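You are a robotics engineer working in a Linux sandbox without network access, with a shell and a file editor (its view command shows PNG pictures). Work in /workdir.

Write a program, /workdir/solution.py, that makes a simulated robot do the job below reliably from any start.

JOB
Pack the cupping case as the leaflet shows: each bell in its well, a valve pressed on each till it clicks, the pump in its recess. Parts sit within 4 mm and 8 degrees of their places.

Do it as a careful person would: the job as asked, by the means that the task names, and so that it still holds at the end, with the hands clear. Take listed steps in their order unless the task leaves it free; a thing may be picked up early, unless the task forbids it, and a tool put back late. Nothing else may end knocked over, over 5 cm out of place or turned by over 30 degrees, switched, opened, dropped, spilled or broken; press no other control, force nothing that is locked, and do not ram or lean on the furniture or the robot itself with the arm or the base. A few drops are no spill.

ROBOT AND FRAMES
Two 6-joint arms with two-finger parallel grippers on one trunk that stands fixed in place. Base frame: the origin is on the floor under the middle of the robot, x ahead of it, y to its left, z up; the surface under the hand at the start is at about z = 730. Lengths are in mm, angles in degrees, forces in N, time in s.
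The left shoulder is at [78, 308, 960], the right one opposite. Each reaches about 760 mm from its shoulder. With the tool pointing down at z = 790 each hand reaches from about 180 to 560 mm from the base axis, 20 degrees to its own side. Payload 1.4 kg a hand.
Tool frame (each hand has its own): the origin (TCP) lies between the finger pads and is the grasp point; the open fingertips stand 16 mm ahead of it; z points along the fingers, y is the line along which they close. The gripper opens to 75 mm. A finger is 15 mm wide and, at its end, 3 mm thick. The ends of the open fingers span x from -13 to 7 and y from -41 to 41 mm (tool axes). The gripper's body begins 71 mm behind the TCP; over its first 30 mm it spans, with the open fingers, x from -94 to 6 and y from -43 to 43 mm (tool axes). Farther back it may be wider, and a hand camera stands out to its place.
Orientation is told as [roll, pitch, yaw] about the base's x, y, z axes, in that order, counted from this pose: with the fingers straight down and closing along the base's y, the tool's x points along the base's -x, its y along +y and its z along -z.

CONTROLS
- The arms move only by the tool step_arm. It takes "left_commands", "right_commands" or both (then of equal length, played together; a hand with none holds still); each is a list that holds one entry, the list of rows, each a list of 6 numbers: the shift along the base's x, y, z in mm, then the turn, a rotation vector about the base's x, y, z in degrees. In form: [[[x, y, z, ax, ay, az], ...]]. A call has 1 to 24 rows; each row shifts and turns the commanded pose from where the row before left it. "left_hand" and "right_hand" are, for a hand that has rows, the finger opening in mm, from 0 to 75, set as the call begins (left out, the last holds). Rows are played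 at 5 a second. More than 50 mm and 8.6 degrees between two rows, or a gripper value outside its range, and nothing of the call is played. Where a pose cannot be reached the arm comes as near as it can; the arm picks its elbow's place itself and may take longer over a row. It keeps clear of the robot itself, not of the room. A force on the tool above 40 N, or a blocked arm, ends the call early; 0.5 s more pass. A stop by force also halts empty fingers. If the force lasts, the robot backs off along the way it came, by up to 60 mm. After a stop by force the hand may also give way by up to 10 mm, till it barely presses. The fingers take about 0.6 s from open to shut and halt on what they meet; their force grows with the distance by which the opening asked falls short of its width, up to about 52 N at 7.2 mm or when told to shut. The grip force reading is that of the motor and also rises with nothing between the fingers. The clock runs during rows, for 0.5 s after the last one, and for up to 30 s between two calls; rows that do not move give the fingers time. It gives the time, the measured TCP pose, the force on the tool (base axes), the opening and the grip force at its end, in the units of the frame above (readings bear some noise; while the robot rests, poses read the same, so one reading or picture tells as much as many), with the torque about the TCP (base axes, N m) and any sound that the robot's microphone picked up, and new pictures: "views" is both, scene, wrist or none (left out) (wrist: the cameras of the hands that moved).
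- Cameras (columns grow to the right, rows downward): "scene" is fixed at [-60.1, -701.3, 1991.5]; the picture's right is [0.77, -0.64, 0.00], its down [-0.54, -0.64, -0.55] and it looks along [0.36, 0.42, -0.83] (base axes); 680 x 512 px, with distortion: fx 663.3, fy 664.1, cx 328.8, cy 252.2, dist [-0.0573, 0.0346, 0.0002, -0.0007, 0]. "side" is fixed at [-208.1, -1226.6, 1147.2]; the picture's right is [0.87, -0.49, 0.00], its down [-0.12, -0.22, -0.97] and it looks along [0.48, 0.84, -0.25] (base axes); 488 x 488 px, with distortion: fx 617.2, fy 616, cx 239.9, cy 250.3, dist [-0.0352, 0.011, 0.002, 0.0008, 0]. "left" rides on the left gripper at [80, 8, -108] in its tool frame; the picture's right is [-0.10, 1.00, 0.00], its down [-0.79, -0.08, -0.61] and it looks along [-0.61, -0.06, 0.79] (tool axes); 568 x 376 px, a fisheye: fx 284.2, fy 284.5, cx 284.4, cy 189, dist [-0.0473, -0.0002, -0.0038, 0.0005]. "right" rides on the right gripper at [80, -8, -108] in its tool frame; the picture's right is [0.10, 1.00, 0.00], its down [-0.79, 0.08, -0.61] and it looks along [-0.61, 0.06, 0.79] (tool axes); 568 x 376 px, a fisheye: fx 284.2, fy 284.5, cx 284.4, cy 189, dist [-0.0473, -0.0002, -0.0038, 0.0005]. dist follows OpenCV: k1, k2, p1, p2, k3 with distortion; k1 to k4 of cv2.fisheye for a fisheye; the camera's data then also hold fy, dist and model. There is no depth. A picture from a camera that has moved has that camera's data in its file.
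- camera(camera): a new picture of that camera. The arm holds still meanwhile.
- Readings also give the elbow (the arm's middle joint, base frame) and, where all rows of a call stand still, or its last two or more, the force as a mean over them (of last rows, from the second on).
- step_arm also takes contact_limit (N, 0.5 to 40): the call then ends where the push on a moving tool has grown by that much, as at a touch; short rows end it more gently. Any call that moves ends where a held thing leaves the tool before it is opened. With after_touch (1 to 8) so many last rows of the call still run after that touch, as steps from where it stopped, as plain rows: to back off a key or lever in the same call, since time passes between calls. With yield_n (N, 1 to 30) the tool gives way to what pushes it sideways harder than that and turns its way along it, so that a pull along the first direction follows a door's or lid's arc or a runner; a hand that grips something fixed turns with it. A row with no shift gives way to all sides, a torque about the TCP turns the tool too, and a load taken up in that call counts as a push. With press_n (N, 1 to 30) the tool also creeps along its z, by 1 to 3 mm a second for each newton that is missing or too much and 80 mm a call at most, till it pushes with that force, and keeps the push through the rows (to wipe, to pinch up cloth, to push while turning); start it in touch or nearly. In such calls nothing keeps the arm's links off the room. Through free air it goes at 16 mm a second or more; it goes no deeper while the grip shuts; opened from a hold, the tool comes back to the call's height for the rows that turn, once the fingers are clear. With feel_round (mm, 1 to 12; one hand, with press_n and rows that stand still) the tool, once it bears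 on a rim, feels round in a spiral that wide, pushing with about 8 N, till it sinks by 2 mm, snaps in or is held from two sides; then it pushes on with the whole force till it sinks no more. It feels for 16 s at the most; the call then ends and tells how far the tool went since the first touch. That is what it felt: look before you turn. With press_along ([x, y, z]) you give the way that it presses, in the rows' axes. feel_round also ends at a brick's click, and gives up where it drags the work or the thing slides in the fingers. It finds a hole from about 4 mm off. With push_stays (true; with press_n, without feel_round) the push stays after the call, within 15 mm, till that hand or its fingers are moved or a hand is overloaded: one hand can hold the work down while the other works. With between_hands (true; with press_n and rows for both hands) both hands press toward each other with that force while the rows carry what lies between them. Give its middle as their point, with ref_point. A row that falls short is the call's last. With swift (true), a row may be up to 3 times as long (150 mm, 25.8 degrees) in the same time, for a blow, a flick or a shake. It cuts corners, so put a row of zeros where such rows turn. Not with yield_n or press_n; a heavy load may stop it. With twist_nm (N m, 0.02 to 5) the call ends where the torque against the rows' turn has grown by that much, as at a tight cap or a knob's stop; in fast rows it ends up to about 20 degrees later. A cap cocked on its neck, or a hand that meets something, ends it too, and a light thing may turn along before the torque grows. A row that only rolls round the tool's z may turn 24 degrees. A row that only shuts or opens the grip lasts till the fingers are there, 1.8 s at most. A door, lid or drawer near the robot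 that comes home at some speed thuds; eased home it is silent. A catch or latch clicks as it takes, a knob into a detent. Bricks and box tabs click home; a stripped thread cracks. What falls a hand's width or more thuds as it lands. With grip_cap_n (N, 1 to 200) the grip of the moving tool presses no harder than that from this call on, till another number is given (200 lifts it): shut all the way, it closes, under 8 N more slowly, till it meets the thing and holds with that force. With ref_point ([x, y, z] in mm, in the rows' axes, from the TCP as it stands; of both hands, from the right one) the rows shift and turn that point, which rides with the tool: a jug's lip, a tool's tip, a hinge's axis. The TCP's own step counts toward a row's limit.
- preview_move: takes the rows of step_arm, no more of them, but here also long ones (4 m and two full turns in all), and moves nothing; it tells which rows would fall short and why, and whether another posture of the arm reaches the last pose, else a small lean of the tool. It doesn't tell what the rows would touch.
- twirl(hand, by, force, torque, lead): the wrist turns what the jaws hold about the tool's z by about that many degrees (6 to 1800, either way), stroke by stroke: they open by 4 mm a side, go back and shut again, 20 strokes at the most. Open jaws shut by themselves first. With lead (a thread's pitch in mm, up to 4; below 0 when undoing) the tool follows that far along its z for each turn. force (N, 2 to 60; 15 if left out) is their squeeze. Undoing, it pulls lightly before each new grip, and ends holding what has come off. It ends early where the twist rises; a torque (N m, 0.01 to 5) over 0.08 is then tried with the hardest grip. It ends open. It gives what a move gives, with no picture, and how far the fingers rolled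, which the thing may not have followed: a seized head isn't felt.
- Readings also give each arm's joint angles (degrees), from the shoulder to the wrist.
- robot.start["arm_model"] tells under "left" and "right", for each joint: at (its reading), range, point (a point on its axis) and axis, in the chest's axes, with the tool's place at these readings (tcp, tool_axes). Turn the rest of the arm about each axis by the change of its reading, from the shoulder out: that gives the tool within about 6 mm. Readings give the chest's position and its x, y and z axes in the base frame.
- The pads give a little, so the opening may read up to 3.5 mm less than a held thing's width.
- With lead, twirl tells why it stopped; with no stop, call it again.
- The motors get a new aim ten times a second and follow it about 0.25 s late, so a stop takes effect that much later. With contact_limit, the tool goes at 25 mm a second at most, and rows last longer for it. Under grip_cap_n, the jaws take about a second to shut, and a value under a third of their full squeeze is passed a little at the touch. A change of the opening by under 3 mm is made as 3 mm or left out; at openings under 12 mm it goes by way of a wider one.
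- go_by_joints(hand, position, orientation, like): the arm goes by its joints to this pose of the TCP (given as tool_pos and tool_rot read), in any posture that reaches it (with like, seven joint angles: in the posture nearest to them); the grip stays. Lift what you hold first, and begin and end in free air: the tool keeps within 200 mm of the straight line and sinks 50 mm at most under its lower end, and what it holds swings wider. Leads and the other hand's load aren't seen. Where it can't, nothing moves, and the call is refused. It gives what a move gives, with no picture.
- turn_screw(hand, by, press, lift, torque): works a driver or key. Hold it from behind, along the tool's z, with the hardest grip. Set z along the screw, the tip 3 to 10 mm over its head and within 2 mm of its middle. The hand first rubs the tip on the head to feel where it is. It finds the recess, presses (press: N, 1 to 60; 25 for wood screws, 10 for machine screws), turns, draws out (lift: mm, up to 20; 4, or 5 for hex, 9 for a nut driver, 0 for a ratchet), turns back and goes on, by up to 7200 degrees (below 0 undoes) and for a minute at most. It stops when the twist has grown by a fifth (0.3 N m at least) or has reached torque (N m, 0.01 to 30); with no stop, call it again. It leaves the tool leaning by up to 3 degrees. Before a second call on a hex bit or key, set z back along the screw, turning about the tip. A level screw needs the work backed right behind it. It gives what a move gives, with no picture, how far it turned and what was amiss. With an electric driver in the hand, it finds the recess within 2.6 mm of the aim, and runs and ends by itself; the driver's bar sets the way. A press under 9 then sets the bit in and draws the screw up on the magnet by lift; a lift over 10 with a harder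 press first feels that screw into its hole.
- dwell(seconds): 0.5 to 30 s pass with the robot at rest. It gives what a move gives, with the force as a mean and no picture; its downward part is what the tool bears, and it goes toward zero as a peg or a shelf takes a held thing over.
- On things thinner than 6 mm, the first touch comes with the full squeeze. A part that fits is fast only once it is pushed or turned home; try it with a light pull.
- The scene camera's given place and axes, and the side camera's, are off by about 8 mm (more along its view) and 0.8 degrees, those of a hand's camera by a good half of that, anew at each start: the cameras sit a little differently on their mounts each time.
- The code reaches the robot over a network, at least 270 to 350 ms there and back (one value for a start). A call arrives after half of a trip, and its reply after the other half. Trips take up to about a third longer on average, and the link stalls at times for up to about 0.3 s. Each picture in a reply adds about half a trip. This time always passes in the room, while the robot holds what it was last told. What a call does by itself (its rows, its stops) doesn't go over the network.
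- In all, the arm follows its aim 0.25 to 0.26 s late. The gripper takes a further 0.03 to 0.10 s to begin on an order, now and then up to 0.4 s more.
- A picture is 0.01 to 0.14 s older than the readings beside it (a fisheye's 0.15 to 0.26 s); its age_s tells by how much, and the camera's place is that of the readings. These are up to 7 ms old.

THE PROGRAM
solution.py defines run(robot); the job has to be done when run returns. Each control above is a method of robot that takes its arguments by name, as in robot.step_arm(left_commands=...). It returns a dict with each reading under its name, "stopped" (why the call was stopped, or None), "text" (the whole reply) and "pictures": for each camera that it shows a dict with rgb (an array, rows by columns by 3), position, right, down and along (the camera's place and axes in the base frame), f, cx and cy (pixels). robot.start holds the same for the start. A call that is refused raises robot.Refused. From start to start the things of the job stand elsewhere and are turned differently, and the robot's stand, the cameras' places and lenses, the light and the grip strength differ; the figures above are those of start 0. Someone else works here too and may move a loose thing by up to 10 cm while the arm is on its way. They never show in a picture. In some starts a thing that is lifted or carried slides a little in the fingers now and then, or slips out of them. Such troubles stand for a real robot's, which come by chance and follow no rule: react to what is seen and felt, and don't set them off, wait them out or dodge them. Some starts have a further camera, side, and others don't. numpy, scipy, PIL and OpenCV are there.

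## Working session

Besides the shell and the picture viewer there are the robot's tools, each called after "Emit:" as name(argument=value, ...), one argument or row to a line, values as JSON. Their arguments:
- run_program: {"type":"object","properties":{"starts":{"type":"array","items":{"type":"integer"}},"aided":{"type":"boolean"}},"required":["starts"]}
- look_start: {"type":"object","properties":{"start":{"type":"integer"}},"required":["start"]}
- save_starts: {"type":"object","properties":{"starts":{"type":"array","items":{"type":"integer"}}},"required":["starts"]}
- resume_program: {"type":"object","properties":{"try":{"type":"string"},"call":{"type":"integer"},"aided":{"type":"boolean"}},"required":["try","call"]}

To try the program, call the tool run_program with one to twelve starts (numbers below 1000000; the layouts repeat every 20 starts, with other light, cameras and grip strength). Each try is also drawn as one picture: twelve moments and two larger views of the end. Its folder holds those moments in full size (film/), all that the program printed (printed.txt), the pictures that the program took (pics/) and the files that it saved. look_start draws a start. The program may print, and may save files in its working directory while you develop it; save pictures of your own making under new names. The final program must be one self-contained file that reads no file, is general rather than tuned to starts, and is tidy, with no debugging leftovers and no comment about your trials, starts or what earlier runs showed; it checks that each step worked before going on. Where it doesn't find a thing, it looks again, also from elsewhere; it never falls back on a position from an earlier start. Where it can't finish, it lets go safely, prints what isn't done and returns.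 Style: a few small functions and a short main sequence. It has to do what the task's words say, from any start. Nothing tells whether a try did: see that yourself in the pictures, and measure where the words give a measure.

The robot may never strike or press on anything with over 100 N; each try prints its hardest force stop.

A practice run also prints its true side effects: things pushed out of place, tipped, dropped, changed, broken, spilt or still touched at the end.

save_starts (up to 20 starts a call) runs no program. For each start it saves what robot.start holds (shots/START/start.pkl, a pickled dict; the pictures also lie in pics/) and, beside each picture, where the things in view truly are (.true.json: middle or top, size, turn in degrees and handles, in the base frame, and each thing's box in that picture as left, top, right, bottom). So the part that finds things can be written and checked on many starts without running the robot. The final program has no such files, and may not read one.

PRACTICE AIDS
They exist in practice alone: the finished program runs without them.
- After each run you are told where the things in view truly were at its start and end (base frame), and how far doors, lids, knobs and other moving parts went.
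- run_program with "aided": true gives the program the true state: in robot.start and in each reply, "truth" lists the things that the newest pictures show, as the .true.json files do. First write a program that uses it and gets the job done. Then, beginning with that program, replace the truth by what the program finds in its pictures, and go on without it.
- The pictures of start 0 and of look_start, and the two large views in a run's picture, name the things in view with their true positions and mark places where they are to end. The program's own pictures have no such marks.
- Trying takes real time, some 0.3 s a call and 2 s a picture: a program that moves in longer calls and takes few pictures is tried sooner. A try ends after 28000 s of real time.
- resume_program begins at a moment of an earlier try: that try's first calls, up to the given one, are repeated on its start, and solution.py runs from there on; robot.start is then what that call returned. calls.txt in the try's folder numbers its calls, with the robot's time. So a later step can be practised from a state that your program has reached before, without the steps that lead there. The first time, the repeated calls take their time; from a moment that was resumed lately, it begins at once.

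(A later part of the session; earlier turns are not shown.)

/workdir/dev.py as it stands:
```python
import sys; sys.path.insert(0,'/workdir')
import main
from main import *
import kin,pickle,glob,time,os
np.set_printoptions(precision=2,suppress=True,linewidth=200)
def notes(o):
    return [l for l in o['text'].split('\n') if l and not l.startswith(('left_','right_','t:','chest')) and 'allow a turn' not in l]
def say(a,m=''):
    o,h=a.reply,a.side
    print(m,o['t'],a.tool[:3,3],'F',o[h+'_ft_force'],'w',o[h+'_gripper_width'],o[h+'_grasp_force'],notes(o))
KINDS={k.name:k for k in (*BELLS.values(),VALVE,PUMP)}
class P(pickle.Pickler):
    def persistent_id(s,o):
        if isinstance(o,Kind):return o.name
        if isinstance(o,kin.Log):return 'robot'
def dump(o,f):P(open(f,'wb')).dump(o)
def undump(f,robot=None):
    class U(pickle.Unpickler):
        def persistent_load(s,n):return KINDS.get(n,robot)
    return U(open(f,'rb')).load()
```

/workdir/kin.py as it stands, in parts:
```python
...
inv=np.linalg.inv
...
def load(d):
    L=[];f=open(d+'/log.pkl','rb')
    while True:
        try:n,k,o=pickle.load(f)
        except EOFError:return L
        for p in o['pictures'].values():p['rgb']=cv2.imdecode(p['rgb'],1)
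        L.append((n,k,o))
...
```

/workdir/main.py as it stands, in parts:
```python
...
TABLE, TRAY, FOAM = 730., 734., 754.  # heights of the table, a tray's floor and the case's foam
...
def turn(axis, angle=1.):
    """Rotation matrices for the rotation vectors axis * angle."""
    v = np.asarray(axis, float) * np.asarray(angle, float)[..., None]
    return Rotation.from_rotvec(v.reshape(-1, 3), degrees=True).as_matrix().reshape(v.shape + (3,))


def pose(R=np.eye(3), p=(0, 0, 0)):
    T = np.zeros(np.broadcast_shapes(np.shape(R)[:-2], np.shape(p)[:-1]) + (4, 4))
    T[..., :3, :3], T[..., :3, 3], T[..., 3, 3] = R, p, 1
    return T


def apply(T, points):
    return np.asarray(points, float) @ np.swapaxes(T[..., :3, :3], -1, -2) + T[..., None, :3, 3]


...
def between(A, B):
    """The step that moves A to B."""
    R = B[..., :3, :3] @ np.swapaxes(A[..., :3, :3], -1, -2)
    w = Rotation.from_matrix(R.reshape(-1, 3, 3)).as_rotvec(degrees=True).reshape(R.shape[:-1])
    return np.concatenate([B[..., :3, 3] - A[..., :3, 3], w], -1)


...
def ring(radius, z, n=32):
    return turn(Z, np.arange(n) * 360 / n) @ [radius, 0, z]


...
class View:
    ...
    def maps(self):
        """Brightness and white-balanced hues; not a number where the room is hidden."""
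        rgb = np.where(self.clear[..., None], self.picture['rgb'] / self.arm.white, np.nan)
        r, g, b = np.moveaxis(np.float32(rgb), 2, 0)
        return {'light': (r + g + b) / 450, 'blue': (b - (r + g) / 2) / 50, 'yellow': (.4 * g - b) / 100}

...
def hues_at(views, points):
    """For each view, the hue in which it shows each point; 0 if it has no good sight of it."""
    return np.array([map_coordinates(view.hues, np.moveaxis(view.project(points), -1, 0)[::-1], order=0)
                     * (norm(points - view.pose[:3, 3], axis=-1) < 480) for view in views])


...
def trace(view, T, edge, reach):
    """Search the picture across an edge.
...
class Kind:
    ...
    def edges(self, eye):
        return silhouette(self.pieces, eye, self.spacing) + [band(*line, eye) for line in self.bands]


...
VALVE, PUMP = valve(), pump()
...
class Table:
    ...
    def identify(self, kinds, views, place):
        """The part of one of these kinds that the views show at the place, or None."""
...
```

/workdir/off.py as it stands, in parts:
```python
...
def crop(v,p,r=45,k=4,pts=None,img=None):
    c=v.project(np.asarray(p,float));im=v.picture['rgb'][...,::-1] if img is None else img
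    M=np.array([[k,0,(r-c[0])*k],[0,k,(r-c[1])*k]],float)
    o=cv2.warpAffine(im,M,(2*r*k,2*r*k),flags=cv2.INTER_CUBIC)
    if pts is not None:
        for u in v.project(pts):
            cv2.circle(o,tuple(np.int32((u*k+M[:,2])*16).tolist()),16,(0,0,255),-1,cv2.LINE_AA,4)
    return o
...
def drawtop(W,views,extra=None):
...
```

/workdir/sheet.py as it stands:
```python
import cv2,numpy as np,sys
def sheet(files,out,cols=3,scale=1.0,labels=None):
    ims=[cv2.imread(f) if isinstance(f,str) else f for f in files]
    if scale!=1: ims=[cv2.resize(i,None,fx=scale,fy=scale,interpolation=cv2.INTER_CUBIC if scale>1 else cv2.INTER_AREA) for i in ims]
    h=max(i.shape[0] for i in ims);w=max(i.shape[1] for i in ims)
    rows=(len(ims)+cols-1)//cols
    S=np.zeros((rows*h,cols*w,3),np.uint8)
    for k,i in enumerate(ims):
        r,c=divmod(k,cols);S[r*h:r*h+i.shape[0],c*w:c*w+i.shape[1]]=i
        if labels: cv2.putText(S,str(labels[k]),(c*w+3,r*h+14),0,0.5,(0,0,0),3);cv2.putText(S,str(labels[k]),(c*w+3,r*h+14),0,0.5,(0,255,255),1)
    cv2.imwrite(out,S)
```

Emit:
run_program(
  starts=[0,1,3,4,6,7,9,10,11,12],
)

```text
start 0: the program ran to its end; ended at 105 s after 54 calls; force stops 0; side effects: none; picture: runs/009_start0/film.png
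truly, at the start (base frame, mm): cupping case middle [480.0, -100.0, 744.0], turned -90.0 degrees; medium cupping bell middle [480.0, 218.0, 766.0], turned -10.0 degrees; large cupping bell middle [345.0, 154.0, 766.0], turned 147.0 degrees; large cupping bell middle [550.0, 291.0, 766.0], turned 0.0 degrees; large cupping bell middle [450.0, 119.0, 766.0], turned 0.0 degrees; small cupping bell middle [548.0, 93.0, 766.0], turned -124.0 degrees; small cupping bell middle [432.0, 278.0, 766.0], turned -17.0 degrees; medium cupping bell middle [550.0, 205.0, 766.0], turned 0.0 degrees; medium cupping bell middle [412.0, 378.0, 762.0], turned -72.0 degrees; hand pump middle [376.0, -398.0, 750.0], turned 92.0 degrees; cup valve middle [551.0, -341.0, 742.0], turned -69.0 degrees; cup valve middle [442.0, -334.0, 742.0], turned -146.0 degrees; cup valve middle [521.0, -427.0, 742.0], turned -167.0 degrees; cup valve middle [562.0, -521.0, 743.0], turned 145.0 degrees; cup valve middle [311.0, -124.0, 738.0], turned 160.0 degrees; cup valve middle [512.0, -346.0, 743.0], turned -178.0 degrees
truly, at the end (base frame, mm): cupping case middle [480.0, -100.0, 744.0], turned -90.0 degrees; medium cupping bell middle [480.0, 218.0, 766.0], turned -10.0 degrees; large cupping bell middle [345.0, 154.0, 766.0], turned 147.0 degrees; large cupping bell middle [550.0, 291.0, 766.0], turned 0.0 degrees; large cupping bell middle [450.0, 119.0, 766.0], turned 0.0 degrees; small cupping bell middle [548.0, 93.0, 766.0], turned -124.0 degrees; small cupping bell middle [432.0, 278.0, 766.0], turned -17.0 degrees; medium cupping bell middle [550.0, 205.0, 766.0], turned 0.0 degrees; medium cupping bell middle [412.0, 378.0, 762.0], turned -72.0 degrees; hand pump middle [376.0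, -398.0, 750.0], turned 92.0 degrees; cup valve middle [551.0, -341.0, 742.0], turned -69.0 degrees; cup valve middle [442.0, -334.0, 742.0], turned -146.0 degrees; cup valve middle [521.0, -427.0, 742.0], turned -167.0 degrees; cup valve middle [562.0, -521.0, 743.0], turned 145.0 degrees; cup valve middle [311.0, -124.0, 738.0], turned 160.0 degrees; cup valve middle [512.0, -346.0, 743.0], turned -178.0 degrees
104.7 [0, 0, 0, 0, 0]

start 1: the program ran to its end; ended at 107 s after 54 calls; force stops 0; side effects: none; picture: runs/009_start1/film.png
truly, at the start (base frame, mm): cupping case middle [484.0, -109.0, 744.0], turned -90.0 degrees; medium cupping bell middle [344.0, 145.0, 766.0], turned 90.0 degrees; large cupping bell middle [453.0, 379.0, 762.0], turned -90.0 degrees; large cupping bell middle [550.0, 291.0, 766.0], turned 0.0 degrees; large cupping bell middle [450.0, 119.0, 766.0], turned 0.0 degrees; small cupping bell middle [532.0, 106.0, 766.0], turned -92.0 degrees; small cupping bell middle [310.0, 207.0, 766.0], turned 131.0 degrees; medium cupping bell middle [586.0, 211.0, 766.0], turned 174.0 degrees; medium cupping bell middle [369.0, 282.0, 766.0], turned 85.0 degrees; hand pump middle [365.0, -406.0, 750.0], turned 86.0 degrees; cup valve middle [528.0, -374.0, 742.0], turned 96.0 degrees; cup valve middle [543.0, -341.0, 742.0], turned -173.0 degrees; cup valve middle [547.0, -456.0, 742.0], turned 148.0 degrees; cup valve middle [568.0, -286.0, 743.0], turned 178.0 degrees; cup valve middle [426.0, -362.0, 743.0], turned -95.0 degrees; cup valve middle [318.0, -146.0, 738.0], turned -162.0 degrees
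truly, at the end (base frame, mm): cupping case middle [484.0, -109.0, 744.0], turned -90.0 degrees; medium cupping bell middle [344.0, 145.0, 766.0], turned 90.0 degrees; large cupping bell middle [453.0, 379.0, 762.0], turned -90.0 degrees; large cupping bell middle [550.0, 291.0, 766.0], turned 0.0 degrees; large cupping bell middle [450.0, 119.0, 766.0], turned 0.0 degrees; small cupping bell middle [532.0, 106.0, 766.0], turned -92.0 degrees; small cupping bell middle [310.0, 207.0, 766.0], turned 131.0 degrees; medium cupping bell middle [586.0, 211.0, 766.0], turned 174.0 degrees; medium cupping bell middle [369.0, 282.0, 766.0], turned 85.0 degrees; hand pump middle [365.0, -406.0, 750.0], turned 86.0 degrees; cup valve middle [528.0, -374.0, 742.0], turned 96.0 degrees; cup valve middle [543.0, -341.0, 742.0], turned -173.0 degrees; cup valve middle [547.0, -456.0, 742.0], turned 148.0 degrees; cup valve middle [568.0, -286.0, 743.0], turned 178.0 degrees; cup valve middle [426.0, -362.0, 743.0], turned -95.0 degrees; cup valve middle [318.0, -146.0, 738.0], turned -162.0 degrees
107.1 [0, 0, 0, 0, 0]

start 3: the program ran to its end; ended at 101 s after 54 calls; force stops 0; side effects: none; picture: runs/009_start3/film.png
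truly, at the start (base frame, mm): cupping case middle [530.0, 50.0, 744.0], turned -90.0 degrees; medium cupping bell middle [373.0, 360.0, 766.0], turned -177.0 degrees; large cupping bell middle [400.0, 269.0, 766.0], turned 0.0 degrees; large cupping bell middle [624.0, 438.0, 766.0], turned 42.0 degrees; large cupping bell middle [500.0, 325.0, 766.0], turned -136.0 degrees; small cupping bell middle [576.0, 294.0, 766.0], turned 111.0 degrees; small cupping bell middle [462.0, 536.0, 762.0], turned 141.0 degrees; medium cupping bell middle [600.0, 355.0, 766.0], turned 0.0 degrees; medium cupping bell middle [389.0, 454.0, 766.0], turned 0.0 degrees; hand pump middle [417.0, -258.0, 750.0], turned 87.0 degrees; cup valve middle [591.0, -143.0, 742.0], turned -92.0 degrees; cup valve middle [479.0, -194.0, 742.0], turned 45.0 degrees; cup valve middle [586.0, -307.0, 742.0], turned 140.0 degrees; cup valve middle [613.0, -345.0, 745.0], turned 1.0 degrees; cup valve middle [355.0, -209.0, 742.0], turned 143.0 degrees; cup valve middle [568.0, -189.0, 742.0], turned -57.0 degrees
truly, at the end (base frame, mm): cupping case middle [530.0, 50.0, 744.0], turned -90.0 degrees; medium cupping bell middle [373.0, 360.0, 766.0], turned -177.0 degrees; large cupping bell middle [400.0, 269.0, 766.0], turned 0.0 degrees; large cupping bell middle [624.0, 438.0, 766.0], turned 42.0 degrees; large cupping bell middle [500.0, 325.0, 766.0], turned -136.0 degrees; small cupping bell middle [576.0, 294.0, 766.0], turned 111.0 degrees; small cupping bell middle [462.0, 536.0, 762.0], turned 141.0 degrees; medium cupping bell middle [600.0, 355.0, 766.0], turned 0.0 degrees; medium cupping bell middle [389.0, 454.0, 766.0], turned 0.0 degrees; hand pump middle [417.0, -258.0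, 750.0], turned 87.0 degrees; cup valve middle [591.0, -143.0, 742.0], turned -92.0 degrees; cup valve middle [479.0, -194.0, 742.0], turned 45.0 degrees; cup valve middle [586.0, -307.0, 742.0], turned 140.0 degrees; cup valve middle [613.0, -345.0, 745.0], turned 1.0 degrees; cup valve middle [355.0, -209.0, 742.0], turned 143.0 degrees; cup valve middle [568.0, -189.0, 742.0], turned -57.0 degrees
101.2 [0, 2, 0, 0, 0]

start 4: the program ran to its end; ended at 106 s after 54 calls; force stops 0; side effects: none; picture: runs/009_start4/film.png
truly, at the start (base frame, mm): cupping case middle [488.0, -102.0, 744.0], turned -90.0 degrees; medium cupping bell middle [358.0, 303.0, 766.0], turned -92.0 degrees; large cupping bell middle [342.0, 218.0, 766.0], turned -13.0 degrees; large cupping bell middle [550.0, 291.0, 766.0], turned 0.0 degrees; large cupping bell middle [450.0, 119.0, 766.0], turned 0.0 degrees; small cupping bell middle [534.0, 123.0, 766.0], turned -177.0 degrees; small cupping bell middle [332.0, 386.0, 762.0], turned -137.0 degrees; medium cupping bell middle [530.0, 204.0, 766.0], turned -53.0 degrees; medium cupping bell middle [418.0, 303.0, 766.0], turned -176.0 degrees; hand pump middle [365.0, -406.0, 750.0], turned 86.0 degrees; cup valve middle [531.0, -303.0, 742.0], turned 91.0 degrees; cup valve middle [462.0, -390.0, 742.0], turned 176.0 degrees; cup valve middle [525.0, -440.0, 742.0], turned 169.0 degrees; cup valve middle [560.0, -495.0, 745.0], turned 0.0 degrees; cup valve middle [401.0, -290.0, 742.0], turned -91.0 degrees; cup valve middle [284.0, -222.0, 738.0], turned -179.0 degrees
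truly, at the end (base frame, mm): cupping case middle [488.0, -102.0, 744.0], turned -90.0 degrees; medium cupping bell middle [358.0, 303.0, 766.0], turned -92.0 degrees; large cupping bell middle [342.0, 218.0, 766.0], turned -13.0 degrees; large cupping bell middle [550.0, 291.0, 766.0], turned 0.0 degrees; large cupping bell middle [450.0, 119.0, 766.0], turned 0.0 degrees; small cupping bell middle [534.0, 123.0, 766.0], turned -177.0 degrees; small cupping bell middle [332.0, 386.0, 762.0], turned -137.0 degrees; medium cupping bell middle [530.0, 204.0, 766.0], turned -53.0 degrees; medium cupping bell middle [418.0, 303.0, 766.0], turned -176.0 degrees; hand pump middle [365.0, -406.0, 750.0], turned 86.0 degrees; cup valve middle [531.0, -303.0, 742.0], turned 91.0 degrees; cup valve middle [462.0, -390.0, 742.0], turned 176.0 degrees; cup valve middle [525.0, -440.0, 742.0], turned 169.0 degrees; cup valve middle [560.0, -495.0, 745.0], turned 0.0 degrees; cup valve middle [401.0, -290.0, 742.0], turned -91.0 degrees; cup valve middle [284.0, -222.0, 738.0], turned -179.0 degrees
106.3 [0, 0, 0, 0, 0]

start 6: the program ran to its end; ended at 108 s after 54 calls; force stops 0; side effects: none; picture: runs/009_start6/film.png
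truly, at the start (base frame, mm): cupping case middle [446.0, 98.0, 744.0], turned -88.0 degrees; medium cupping bell middle [367.0, 382.0, 766.0], turned 162.0 degrees; large cupping bell middle [375.0, 467.0, 766.0], turned 34.0 degrees; large cupping bell middle [500.0, 491.0, 766.0], turned 0.0 degrees; large cupping bell middle [386.0, 301.0, 766.0], turned -155.0 degrees; small cupping bell middle [538.0, 410.0, 766.0], turned 96.0 degrees; small cupping bell middle [426.0, 565.0, 762.0], turned 169.0 degrees; medium cupping bell middle [475.0, 384.0, 766.0], turned -105.0 degrees; medium cupping bell middle [282.0, 420.0, 766.0], turned -168.0 degrees; hand pump middle [315.0, -206.0, 750.0], turned 86.0 degrees; cup valve middle [510.0, -115.0, 745.0], turned 0.0 degrees; cup valve middle [488.0, -196.0, 742.0], turned -128.0 degrees; cup valve middle [489.0, -313.0, 743.0], turned 90.0 degrees; cup valve middle [479.0, -274.0, 743.0], turned -153.0 degrees; cup valve middle [463.0, -118.0, 742.0], turned 77.0 degrees; cup valve middle [391.0, -187.0, 743.0], turned 125.0 degrees
truly, at the end (base frame, mm): cupping case middle [446.0, 98.0, 744.0], turned -88.0 degrees; medium cupping bell middle [367.0, 382.0, 766.0], turned 162.0 degrees; large cupping bell middle [375.0, 467.0, 766.0], turned 34.0 degrees; large cupping bell middle [500.0, 491.0, 766.0], turned 0.0 degrees; large cupping bell middle [386.0, 301.0, 766.0], turned -155.0 degrees; small cupping bell middle [538.0, 410.0, 766.0], turned 96.0 degrees; small cupping bell middle [426.0, 565.0, 762.0], turned 169.0 degrees; medium cupping bell middle [475.0, 384.0, 766.0], turned -105.0 degrees; medium cupping bell middle [282.0, 420.0, 766.0], turned -168.0 degrees; hand pump middle [315.0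, -206.0, 750.0], turned 86.0 degrees; cup valve middle [510.0, -115.0, 745.0], turned 0.0 degrees; cup valve middle [488.0, -196.0, 742.0], turned -128.0 degrees; cup valve middle [489.0, -313.0, 743.0], turned 90.0 degrees; cup valve middle [479.0, -274.0, 743.0], turned -153.0 degrees; cup valve middle [463.0, -118.0, 742.0], turned 77.0 degrees; cup valve middle [391.0, -187.0, 743.0], turned 125.0 degrees
107.4 [0, 0, 0, 0, 0]

start 7: the program ran to its end; ended at 107 s after 54 calls; force stops 0; side effects: none; picture: runs/009_start7/film.png
truly, at the start (base frame, mm): cupping case middle [471.0, -99.0, 744.0], turned -92.0 degrees; medium cupping bell middle [389.0, 270.0, 766.0], turned 100.0 degrees; large cupping bell middle [300.0, 119.0, 766.0], turned 0.0 degrees; large cupping bell middle [500.0, 291.0, 766.0], turned 0.0 degrees; large cupping bell middle [400.0, 119.0, 766.0], turned 0.0 degrees; small cupping bell middle [466.0, 146.0, 766.0], turned -10.0 degrees; small cupping bell middle [417.0, 375.0, 762.0], turned -55.0 degrees; medium cupping bell middle [472.0, 207.0, 766.0], turned -176.0 degrees; medium cupping bell middle [309.0, 219.0, 766.0], turned -165.0 degrees; hand pump middle [315.0, -406.0, 750.0], turned 86.0 degrees; cup valve middle [285.0, -180.0, 738.0], turned -124.0 degrees; cup valve middle [508.0, -333.0, 743.0], turned -61.0 degrees; cup valve middle [465.0, -510.0, 742.0], turned 90.0 degrees; cup valve middle [510.0, -495.0, 745.0], turned 0.0 degrees; cup valve middle [376.0, -305.0, 743.0], turned -88.0 degrees; cup valve middle [465.0, -298.0, 743.0], turned -52.0 degrees
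truly, at the end (base frame, mm): cupping case middle [471.0, -99.0, 744.0], turned -92.0 degrees; medium cupping bell middle [389.0, 270.0, 766.0], turned 100.0 degrees; large cupping bell middle [300.0, 119.0, 766.0], turned 0.0 degrees; large cupping bell middle [500.0, 291.0, 766.0], turned 0.0 degrees; large cupping bell middle [400.0, 119.0, 766.0], turned 0.0 degrees; small cupping bell middle [466.0, 146.0, 766.0], turned -10.0 degrees; small cupping bell middle [417.0, 375.0, 762.0], turned -55.0 degrees; medium cupping bell middle [472.0, 207.0, 766.0], turned -176.0 degrees; medium cupping bell middle [309.0, 219.0, 766.0], turned -165.0 degrees; hand pump middle [315.0, -406.0, 750.0], turned 86.0 degrees; cup valve middle [285.0, -180.0, 738.0], turned -124.0 degrees; cup valve middle [508.0, -333.0, 743.0], turned -61.0 degrees; cup valve middle [465.0, -510.0, 742.0], turned 90.0 degrees; cup valve middle [510.0, -495.0, 745.0], turned 0.0 degrees; cup valve middle [376.0, -305.0, 743.0], turned -88.0 degrees; cup valve middle [465.0, -298.0, 743.0], turned -52.0 degrees
106.3 [0, 0, 0, 0, 0]

start 9: the program ran to its end; ended at 104 s after 54 calls; force stops 0; side effects: none; picture: runs/009_start9/film.png
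truly, at the start (base frame, mm): cupping case middle [389.0, -7.0, 744.0], turned -177.0 degrees; medium cupping bell middle [256.0, 469.0, 762.0], turned -61.0 degrees; large cupping bell middle [294.0, 278.0, 766.0], turned 114.0 degrees; large cupping bell middle [500.0, 391.0, 766.0], turned 0.0 degrees; large cupping bell middle [273.0, 366.0, 766.0], turned 98.0 degrees; small cupping bell middle [535.0, 204.0, 766.0], turned -8.0 degrees; small cupping bell middle [347.0, 388.0, 766.0], turned 7.0 degrees; medium cupping bell middle [500.0, 305.0, 766.0], turned 0.0 degrees; medium cupping bell middle [434.0, 201.0, 766.0], turned 111.0 degrees; hand pump middle [315.0, -306.0, 750.0], turned 86.0 degrees; cup valve middle [332.0, -155.0, 738.0], turned 176.0 degrees; cup valve middle [388.0, -219.0, 742.0], turned -116.0 degrees; cup valve middle [492.0, -361.0, 742.0], turned -38.0 degrees; cup valve middle [510.0, -395.0, 745.0], turned 0.0 degrees; cup valve middle [471.0, -189.0, 742.0], turned -16.0 degrees; cup valve middle [254.0, -215.0, 742.0], turned 51.0 degrees
truly, at the end (base frame, mm): cupping case middle [389.0, -7.0, 744.0], turned -177.0 degrees; medium cupping bell middle [256.0, 469.0, 762.0], turned -61.0 degrees; large cupping bell middle [294.0, 278.0, 766.0], turned 114.0 degrees; large cupping bell middle [500.0, 391.0, 766.0], turned 0.0 degrees; large cupping bell middle [273.0, 366.0, 766.0], turned 98.0 degrees; small cupping bell middle [535.0, 204.0, 766.0], turned -8.0 degrees; small cupping bell middle [347.0, 388.0, 766.0], turned 7.0 degrees; medium cupping bell middle [500.0, 305.0, 766.0], turned 0.0 degrees; medium cupping bell middle [434.0, 201.0, 766.0], turned 111.0 degrees; hand pump middle [315.0, -306.0, 750.0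], turned 86.0 degrees; cup valve middle [332.0, -155.0, 738.0], turned 176.0 degrees; cup valve middle [388.0, -219.0, 742.0], turned -116.0 degrees; cup valve middle [492.0, -361.0, 742.0], turned -38.0 degrees; cup valve middle [510.0, -395.0, 745.0], turned 0.0 degrees; cup valve middle [471.0, -189.0, 742.0], turned -16.0 degrees; cup valve middle [254.0, -215.0, 742.0], turned 51.0 degrees
104.2 [0, 0, 0, 0, 0]

start 10: the program ran to its end; ended at 105 s after 54 calls; force stops 0; side effects: none; picture: runs/009_start10/film.png
truly, at the start (base frame, mm): cupping case middle [480.0, -3.0, 744.0], turned -88.0 degrees; medium cupping bell middle [479.0, 295.0, 766.0], turned 95.0 degrees; large cupping bell middle [319.0, 236.0, 766.0], turned 131.0 degrees; large cupping bell middle [522.0, 387.0, 766.0], turned 161.0 degrees; large cupping bell middle [450.0, 219.0, 766.0], turned 0.0 degrees; small cupping bell middle [540.0, 242.0, 766.0], turned -94.0 degrees; small cupping bell middle [347.0, 360.0, 766.0], turned 90.0 degrees; medium cupping bell middle [550.0, 305.0, 766.0], turned 0.0 degrees; medium cupping bell middle [423.0, 488.0, 762.0], turned -18.0 degrees; hand pump middle [365.0, -306.0, 750.0], turned 86.0 degrees; cup valve middle [555.0, -289.0, 743.0], turned 115.0 degrees; cup valve middle [437.0, -264.0, 742.0], turned 158.0 degrees; cup valve middle [563.0, -423.0, 743.0], turned -161.0 degrees; cup valve middle [537.0, -381.0, 743.0], turned 116.0 degrees; cup valve middle [447.0, -190.0, 743.0], turned 145.0 degrees; cup valve middle [315.0, -218.0, 742.0], turned 13.0 degrees
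truly, at the end (base frame, mm): cupping case middle [480.0, -3.0, 744.0], turned -88.0 degrees; medium cupping bell middle [479.0, 295.0, 766.0], turned 95.0 degrees; large cupping bell middle [319.0, 236.0, 766.0], turned 131.0 degrees; large cupping bell middle [522.0, 387.0, 766.0], turned 161.0 degrees; large cupping bell middle [450.0, 219.0, 766.0], turned 0.0 degrees; small cupping bell middle [540.0, 242.0, 766.0], turned -94.0 degrees; small cupping bell middle [347.0, 360.0, 766.0], turned 90.0 degrees; medium cupping bell middle [550.0, 305.0, 766.0], turned 0.0 degrees; medium cupping bell middle [423.0, 488.0, 762.0], turned -18.0 degrees; hand pump middle [365.0, -306.0, 750.0], turned 86.0 degrees; cup valve middle [555.0, -289.0, 743.0], turned 115.0 degrees; cup valve middle [437.0, -264.0, 742.0], turned 158.0 degrees; cup valve middle [563.0, -423.0, 743.0], turned -161.0 degrees; cup valve middle [537.0, -381.0, 743.0], turned 116.0 degrees; cup valve middle [447.0, -190.0, 743.0], turned 145.0 degrees; cup valve middle [315.0, -218.0, 742.0], turned 13.0 degrees
104.9 [0, 0, 0, 0, 0]

start 11: the program ran to its end; ended at 107 s after 54 calls; force stops 0; side effects: none; picture: runs/009_start11/film.png
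truly, at the start (base frame, mm): cupping case middle [447.0, 46.0, 744.0], turned -91.0 degrees; medium cupping bell middle [400.0, 410.0, 766.0], turned 77.0 degrees; large cupping bell middle [396.0, 287.0, 766.0], turned 172.0 degrees; large cupping bell middle [500.0, 441.0, 766.0], turned 0.0 degrees; large cupping bell middle [297.0, 360.0, 766.0], turned 25.0 degrees; small cupping bell middle [474.0, 336.0, 766.0], turned 7.0 degrees; small cupping bell middle [360.0, 528.0, 762.0], turned -13.0 degrees; medium cupping bell middle [535.0, 376.0, 766.0], turned 78.0 degrees; medium cupping bell middle [442.0, 520.0, 762.0], turned 51.0 degrees; hand pump middle [272.0, -194.0, 750.0], turned 93.0 degrees; cup valve middle [247.0, -36.0, 738.0], turned 79.0 degrees; cup valve middle [473.0, -161.0, 742.0], turned -99.0 degrees; cup valve middle [487.0, -270.0, 742.0], turned -94.0 degrees; cup valve middle [486.0, -313.0, 742.0], turned 139.0 degrees; cup valve middle [244.0, 10.0, 738.0], turned 126.0 degrees; cup valve middle [390.0, -234.0, 742.0], turned 59.0 degrees
truly, at the end (base frame, mm): cupping case middle [447.0, 46.0, 744.0], turned -91.0 degrees; medium cupping bell middle [400.0, 410.0, 766.0], turned 77.0 degrees; large cupping bell middle [396.0, 287.0, 766.0], turned 172.0 degrees; large cupping bell middle [500.0, 441.0, 766.0], turned 0.0 degrees; large cupping bell middle [297.0, 360.0, 766.0], turned 25.0 degrees; small cupping bell middle [474.0, 336.0, 766.0], turned 7.0 degrees; small cupping bell middle [360.0, 528.0, 762.0], turned -13.0 degrees; medium cupping bell middle [535.0, 376.0, 766.0], turned 78.0 degrees; medium cupping bell middle [442.0, 520.0, 762.0], turned 51.0 degrees; hand pump middle [272.0, -194.0, 750.0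], turned 93.0 degrees; cup valve middle [247.0, -36.0, 738.0], turned 79.0 degrees; cup valve middle [473.0, -161.0, 742.0], turned -99.0 degrees; cup valve middle [487.0, -270.0, 742.0], turned -94.0 degrees; cup valve middle [486.0, -313.0, 742.0], turned 139.0 degrees; cup valve middle [244.0, 10.0, 738.0], turned 126.0 degrees; cup valve middle [390.0, -234.0, 742.0], turned 59.0 degrees
106.5 [0, 0, 0, 0, 0]

start 12: the program ran to its end; ended at 107 s after 54 calls; force stops 0; side effects: none; picture: runs/009_start12/film.png
truly, at the start (base frame, mm): cupping case middle [380.0, 100.0, 744.0], turned -90.0 degrees; medium cupping bell middle [233.0, 410.0, 766.0], turned 26.0 degrees; large cupping bell middle [377.0, 448.0, 766.0], turned -103.0 degrees; large cupping bell middle [470.0, 492.0, 766.0], turned 45.0 degrees; large cupping bell middle [260.0, 580.0, 762.0], turned 65.0 degrees; small cupping bell middle [450.0, 319.0, 766.0], turned 0.0 degrees; small cupping bell middle [370.0, 515.0, 766.0], turned 79.0 degrees; medium cupping bell middle [477.0, 389.0, 766.0], turned 98.0 degrees; medium cupping bell middle [356.0, 315.0, 766.0], turned 87.0 degrees; hand pump middle [272.0, -178.0, 750.0], turned 51.0 degrees; cup valve middle [393.0, -135.0, 742.0], turned 86.0 degrees; cup valve middle [434.0, -112.0, 742.0], turned -136.0 degrees; cup valve middle [432.0, -261.0, 742.0], turned -137.0 degrees; cup valve middle [446.0, -301.0, 745.0], turned 1.0 degrees; cup valve middle [232.0, 11.0, 738.0], turned -48.0 degrees; cup valve middle [230.0, -33.0, 738.0], turned -39.0 degrees
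truly, at the end (base frame, mm): cupping case middle [380.0, 100.0, 744.0], turned -90.0 degrees; medium cupping bell middle [233.0, 410.0, 766.0], turned 26.0 degrees; large cupping bell middle [377.0, 448.0, 766.0], turned -103.0 degrees; large cupping bell middle [470.0, 492.0, 766.0], turned 45.0 degrees; large cupping bell middle [260.0, 580.0, 762.0], turned 65.0 degrees; small cupping bell middle [450.0, 319.0, 766.0], turned 0.0 degrees; small cupping bell middle [370.0, 515.0, 766.0], turned 79.0 degrees; medium cupping bell middle [477.0, 389.0, 766.0], turned 98.0 degrees; medium cupping bell middle [356.0, 315.0, 766.0], turned 87.0 degrees; hand pump middle [272.0, -178.0, 750.0], turned 51.0 degrees; cup valve middle [393.0, -135.0, 742.0], turned 86.0 degrees; cup valve middle [434.0, -112.0, 742.0], turned -136.0 degrees; cup valve middle [432.0, -261.0, 742.0], turned -137.0 degrees; cup valve middle [446.0, -301.0, 745.0], turned 1.0 degrees; cup valve middle [232.0, 11.0, 738.0], turned -48.0 degrees; cup valve middle [230.0, -33.0, 738.0], turned -39.0 degrees
106.6 [0, 0, 0, 0, 0]
```

```bash
cd /workdir; cat > t4.py <<'E'
from dev import *
from off import drawtop,crop
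from sheet import sheet
import json
def truth(s):
    n={}
    for f in glob.glob(f'shots/{s%20}/pics/*true.json'):
        for t in json.load(open(f))['things']:n[(t['name'],tuple(t['centre']))]=t
    return list(n.values())
if __name__=='__main__':
  for d in sorted(glob.glob('runs/009*')):
    s=int(d.split('start')[1]);arms,W,V=undump(d+'/setup.pkl');T=truth(s)
    c=[t for t in T if 'case' in t['name']][0];Tc=pose(turn(Z,c['yaw']),[*c['centre'][:2],FOAM]);G=W.case@inv(Tc);e=[]
    for t in T:
        if 'case' in t['name']:continue
        p=apply(G,[t['centre']])[0];c=lambda q:q.pose[:3,3]+q.pose[:3,2]*t['size'][2]/2*(q.kind is not PUMP)
        q=min(W.parts,key=lambda q:norm(c(q)-p));e.append(norm(c(q)-p))
        if e[-1]>6 or q.kind.name.split()[0] not in t['name']:print('   BAD',t['name'],t['centre'],q.kind.name,c(q)-p)
    print(s,between(Tc,W.case)[[0,1,5]],np.round(np.median(e),1),np.round(max(e),1))
    if s==3:cv2.imwrite('v/a.png',drawtop(W,V))
E
python3 t4.py
```

```text
0 [1.28 9.58 1.34] 0.8 1.9
1 [0.04 5.38 1.3 ] 1.0 2.0
10 [11.41 -5.57 -0.1 ] 3.2 4.5
11 [ 8.8   0.73 -0.13] 1.2 2.3
12 [-7.67 -3.75 -0.47] 0.9 1.8
   BAD medium cupping bell [373.0, 360.0, 766.0] large bell [ 30.43 -88.79  -0.11]
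   BAD medium cupping bell [389.0, 454.0, 766.0] small bell [71.88 88.97 -0.41]
3 [ 0.63 19.42  2.27] 1.1 114.4
4 [-8.51 -9.73 -1.58] 3.0 4.5
6 [ -0.2  -18.91  -3.54] 2.2 3.9
7 [-12.16   2.32  -0.38] 3.0 5.9
9 [-14.99   0.39  -0.05] 2.2 4.4
```

View /workdir/v/a.png

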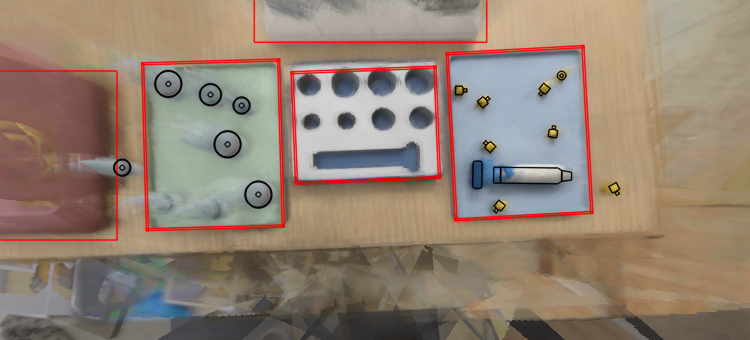

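```bash
cd /workdir; cat > t5.py <<'E'
from t4 import *
for s in (10,7,4):
    arms,W,V=undump(f'runs/009_start{s}/setup.pkl');T=truth(s)
    c=[t for t in T if 'case' in t['name']][0];Tc=pose(turn(Z,c['yaw']),[*c['centre'][:2],FOAM]);G=W.case@inv(Tc);e=[]
    for t in T[1::2]:
        if 'case' in t['name']:continue
        p=apply(G,[t['centre']])[0];c=lambda q:q.pose[:3,3]+q.pose[:3,2]*t['size'][2]/2*(q.kind is not PUMP)
        q=min(W.parts,key=lambda q:norm(c(q)-p));print(p[:2].round(),(c(q)-p).round(1),end='; ')
    print()
    for a in arms:print(a.side,a.errors[0],a.errors[[1,2,3],4],a.errors[4,3],a.errors[5,5],a.errors[1:4,6])
arms,W,V=undump(f'runs/009_start3/setup.pkl');T=truth(3)
c=[t for t in T if 'case' in t['name']][0];Tc=pose(turn(Z,c['yaw']),[*c['centre'][:2],FOAM]);G=W.case@inv(Tc)
ims=[]
for p in ([373,360,772],[389,454,772]):
    p=apply(G,[p])[0];h=hues_at(V,p[None]);print(h.ravel(),W.identify([*BELLS.values()],V,p))
    ims+=[crop(v,p,50,2) for v,k in zip(V,h.ravel()) if k][:5]
sheet(ims,'v/a.png',5)
E
python3 t5.py
```

```text
[491. 289.] [2.8 1.2 1. ]; [534. 381.] [3.5 0.7 1.3]; [552. 236.] [ 3.5  1.1 -0.5]; [562. 299.] [2.8 0.8 1. ]; [ 376. -311.] [-1.7 -0.1 -0.9]; [ 448. -269.] [-1.5  0.4 -0.1]; [ 548. -387.] [-2.3 -1.2 -0.6]; [ 326. -223.] [-1.2  1.5  0.5]; 
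left [-0.12  0.32 -0.4   0.23 -0.76 -0.09 -0.   -0.02] [ 0.27  0.21 -3.52] -1.6354307260374832 -1.3678652370619886 [ 0.05 -0.09  0.23]
right [ 0.12 -0.32 -0.21 -0.08 -0.54 -0.47 -0.   -0.08] [-0.12 -0.34 -2.37] -0.13864710524301752 0.32789708271765633 [0.06 0.1  0.37]
[379. 273.] [-3.2 -0.9  0.9]; [490. 293.] [-3.3  0.5  0.9]; [455. 148.] [-1.4  1.  -0.1]; [462. 209.] [-1.5  0.9 -0.6]; [ 301. -403.] [ 2.6 -1.5  0.3]; [ 494. -331.] [ 3.9 -1.3 -1.6]; [ 495. -493.] [ 5.2 -1.7  0.8]; [ 452. -296.] [ 3.8 -1.6 -2.2]; 
left [-0.07  0.86 -1.02  0.15 -1.17 -0.41  0.   -0.06] [ 1.12 -0.61  2.6 ] 1.7562261955967216 2.088126381189652 [0.04 0.13 0.42]
right [ 0.07 -0.86 -0.7  -0.15 -0.59  0.07 -0.   -0.13] [ 0.22 -0.06  2.43] 0.654308704949251 -2.046729512925434 [0.04 0.08 0.46]
[361. 297.] [-3.5 -1.4  0.9]; [552. 279.] [-2.9  0.5  0.5]; [532. 112.] [-1.9  0.7  0.4]; [530. 193.] [-2.3  0.6  0.2]; [ 348. -412.] [ 2.1 -2.1 -0.7]; [ 446. -399.] [ 2.1 -2.4 -0.8]; [ 541. -507.] [ 3.9 -2.4 -0. ]; [ 272. -226.] [ 0.5 -1.8 -0.2]; 
left [-0.29 -0.22 -0.71  0.17 -1.09 -0.76  0.   -0.06] [ 0.45 -0.03 -0.7 ] -1.4782494723914397 -0.5041106006948132 [0.04 0.15 0.31]
right [ 0.29  0.22 -0.92  0.13 -0.46 -0.64 -0.   -0.16] [ 0.58 -0.71  3.24] -1.3691737278653544 3.312771040026523 [0.05 0.09 0.45]
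[5 5 0 0 5 5 0 0 0 0 5 5 0 0 0 0 0 0 0 0 0 5 0 0] None
[5 5 0 0 0 5 0 0 0 0 0 5 0 0 0 0 0 0 0 0 0 0 0 0] None
```

View /workdir/v/a.png

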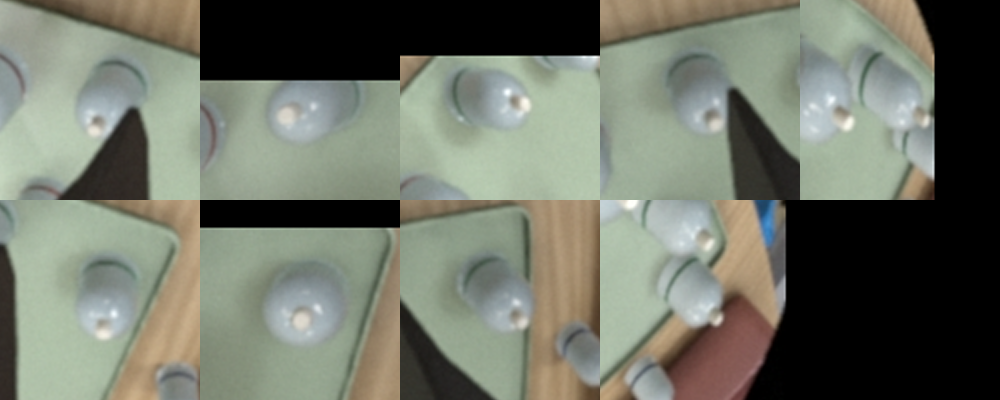

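```bash
cd /workdir; cat > t5.py <<'E'
from t4 import *
arms,W,V=undump(f'runs/009_start3/setup.pkl');T=truth(3)
c=[t for t in T if 'case' in t['name']][0];Tc=pose(turn(Z,c['yaw']),[*c['centre'][:2],FOAM]);G=W.case@inv(Tc)
ims=[];print(arms[0].white)
for p in ([373,360,772],[389,454,772]):
    p=apply(G,[p])[0]
    views = sorted([view for view in V if hues_at([view], p + ring(12, 0, 4)).all()],key=lambda view: norm(view.pose[:3, 3] - p))[:4]
    k=BELLS['medium'];f=fit(views,k.edges,pose(p=[*p[:2],734]),RESTING,(8,5,3,2));print(f.matched,f.share,f.pose[:3,3]-p)
    for v in views:
        E=k.edges((inv(f.pose)@v.pose)[:3,3]);r=[trace(v,f.pose,e,2) for e in E]
        print([(len(x[2]),int(x[3]),round(float(np.median(x[2])),1) if len(x[2]) else 0) for x in r])
        img=np.uint8(np.clip(np.nan_to_num(v.maps['blue'])*200+128,0,255))
        ims+=[crop(v,p,45,4,np.vstack([x[0] for x in r]),np.dstack([img]*3))]
sheet(ims,'v/a.png',4)
E
python3 t5.py
```

```text
[1.01 1.01 0.99]
243 0.421875 [  0.42   2.18 -37.7 ]
[(39, 43, 0.5), (38, 44, -0.1), (17, 22, 0.5), (23, 23, 1.5)]
[(31, 43, 1.6), (28, 37, 1.3), (19, 24, 2.0), (19, 25, 2.0)]
[(42, 42, -0.9), (59, 60, 0.3), (15, 24, -0.7), (26, 26, -0.8)]
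[(20, 43, -0.8), (48, 64, 0.7), (12, 24, 0.0), (31, 31, -0.0)]
284 0.4913494809688581 [  2.92   3.95 -36.74]
[(31, 38, 0.2), (41, 42, -0.2), (24, 24, 0.2), (0, 0, 0)]
[(42, 42, 0.9), (59, 61, 0.1), (19, 24, 0.7), (26, 26, 1.4)]
[(41, 43, -0.3), (57, 61, -0.0), (14, 24, -0.1), (25, 27, -0.4)]
[(18, 43, -0.8), (61, 68, 1.6), (7, 24, -0.1), (32, 32, -0.7)]
```

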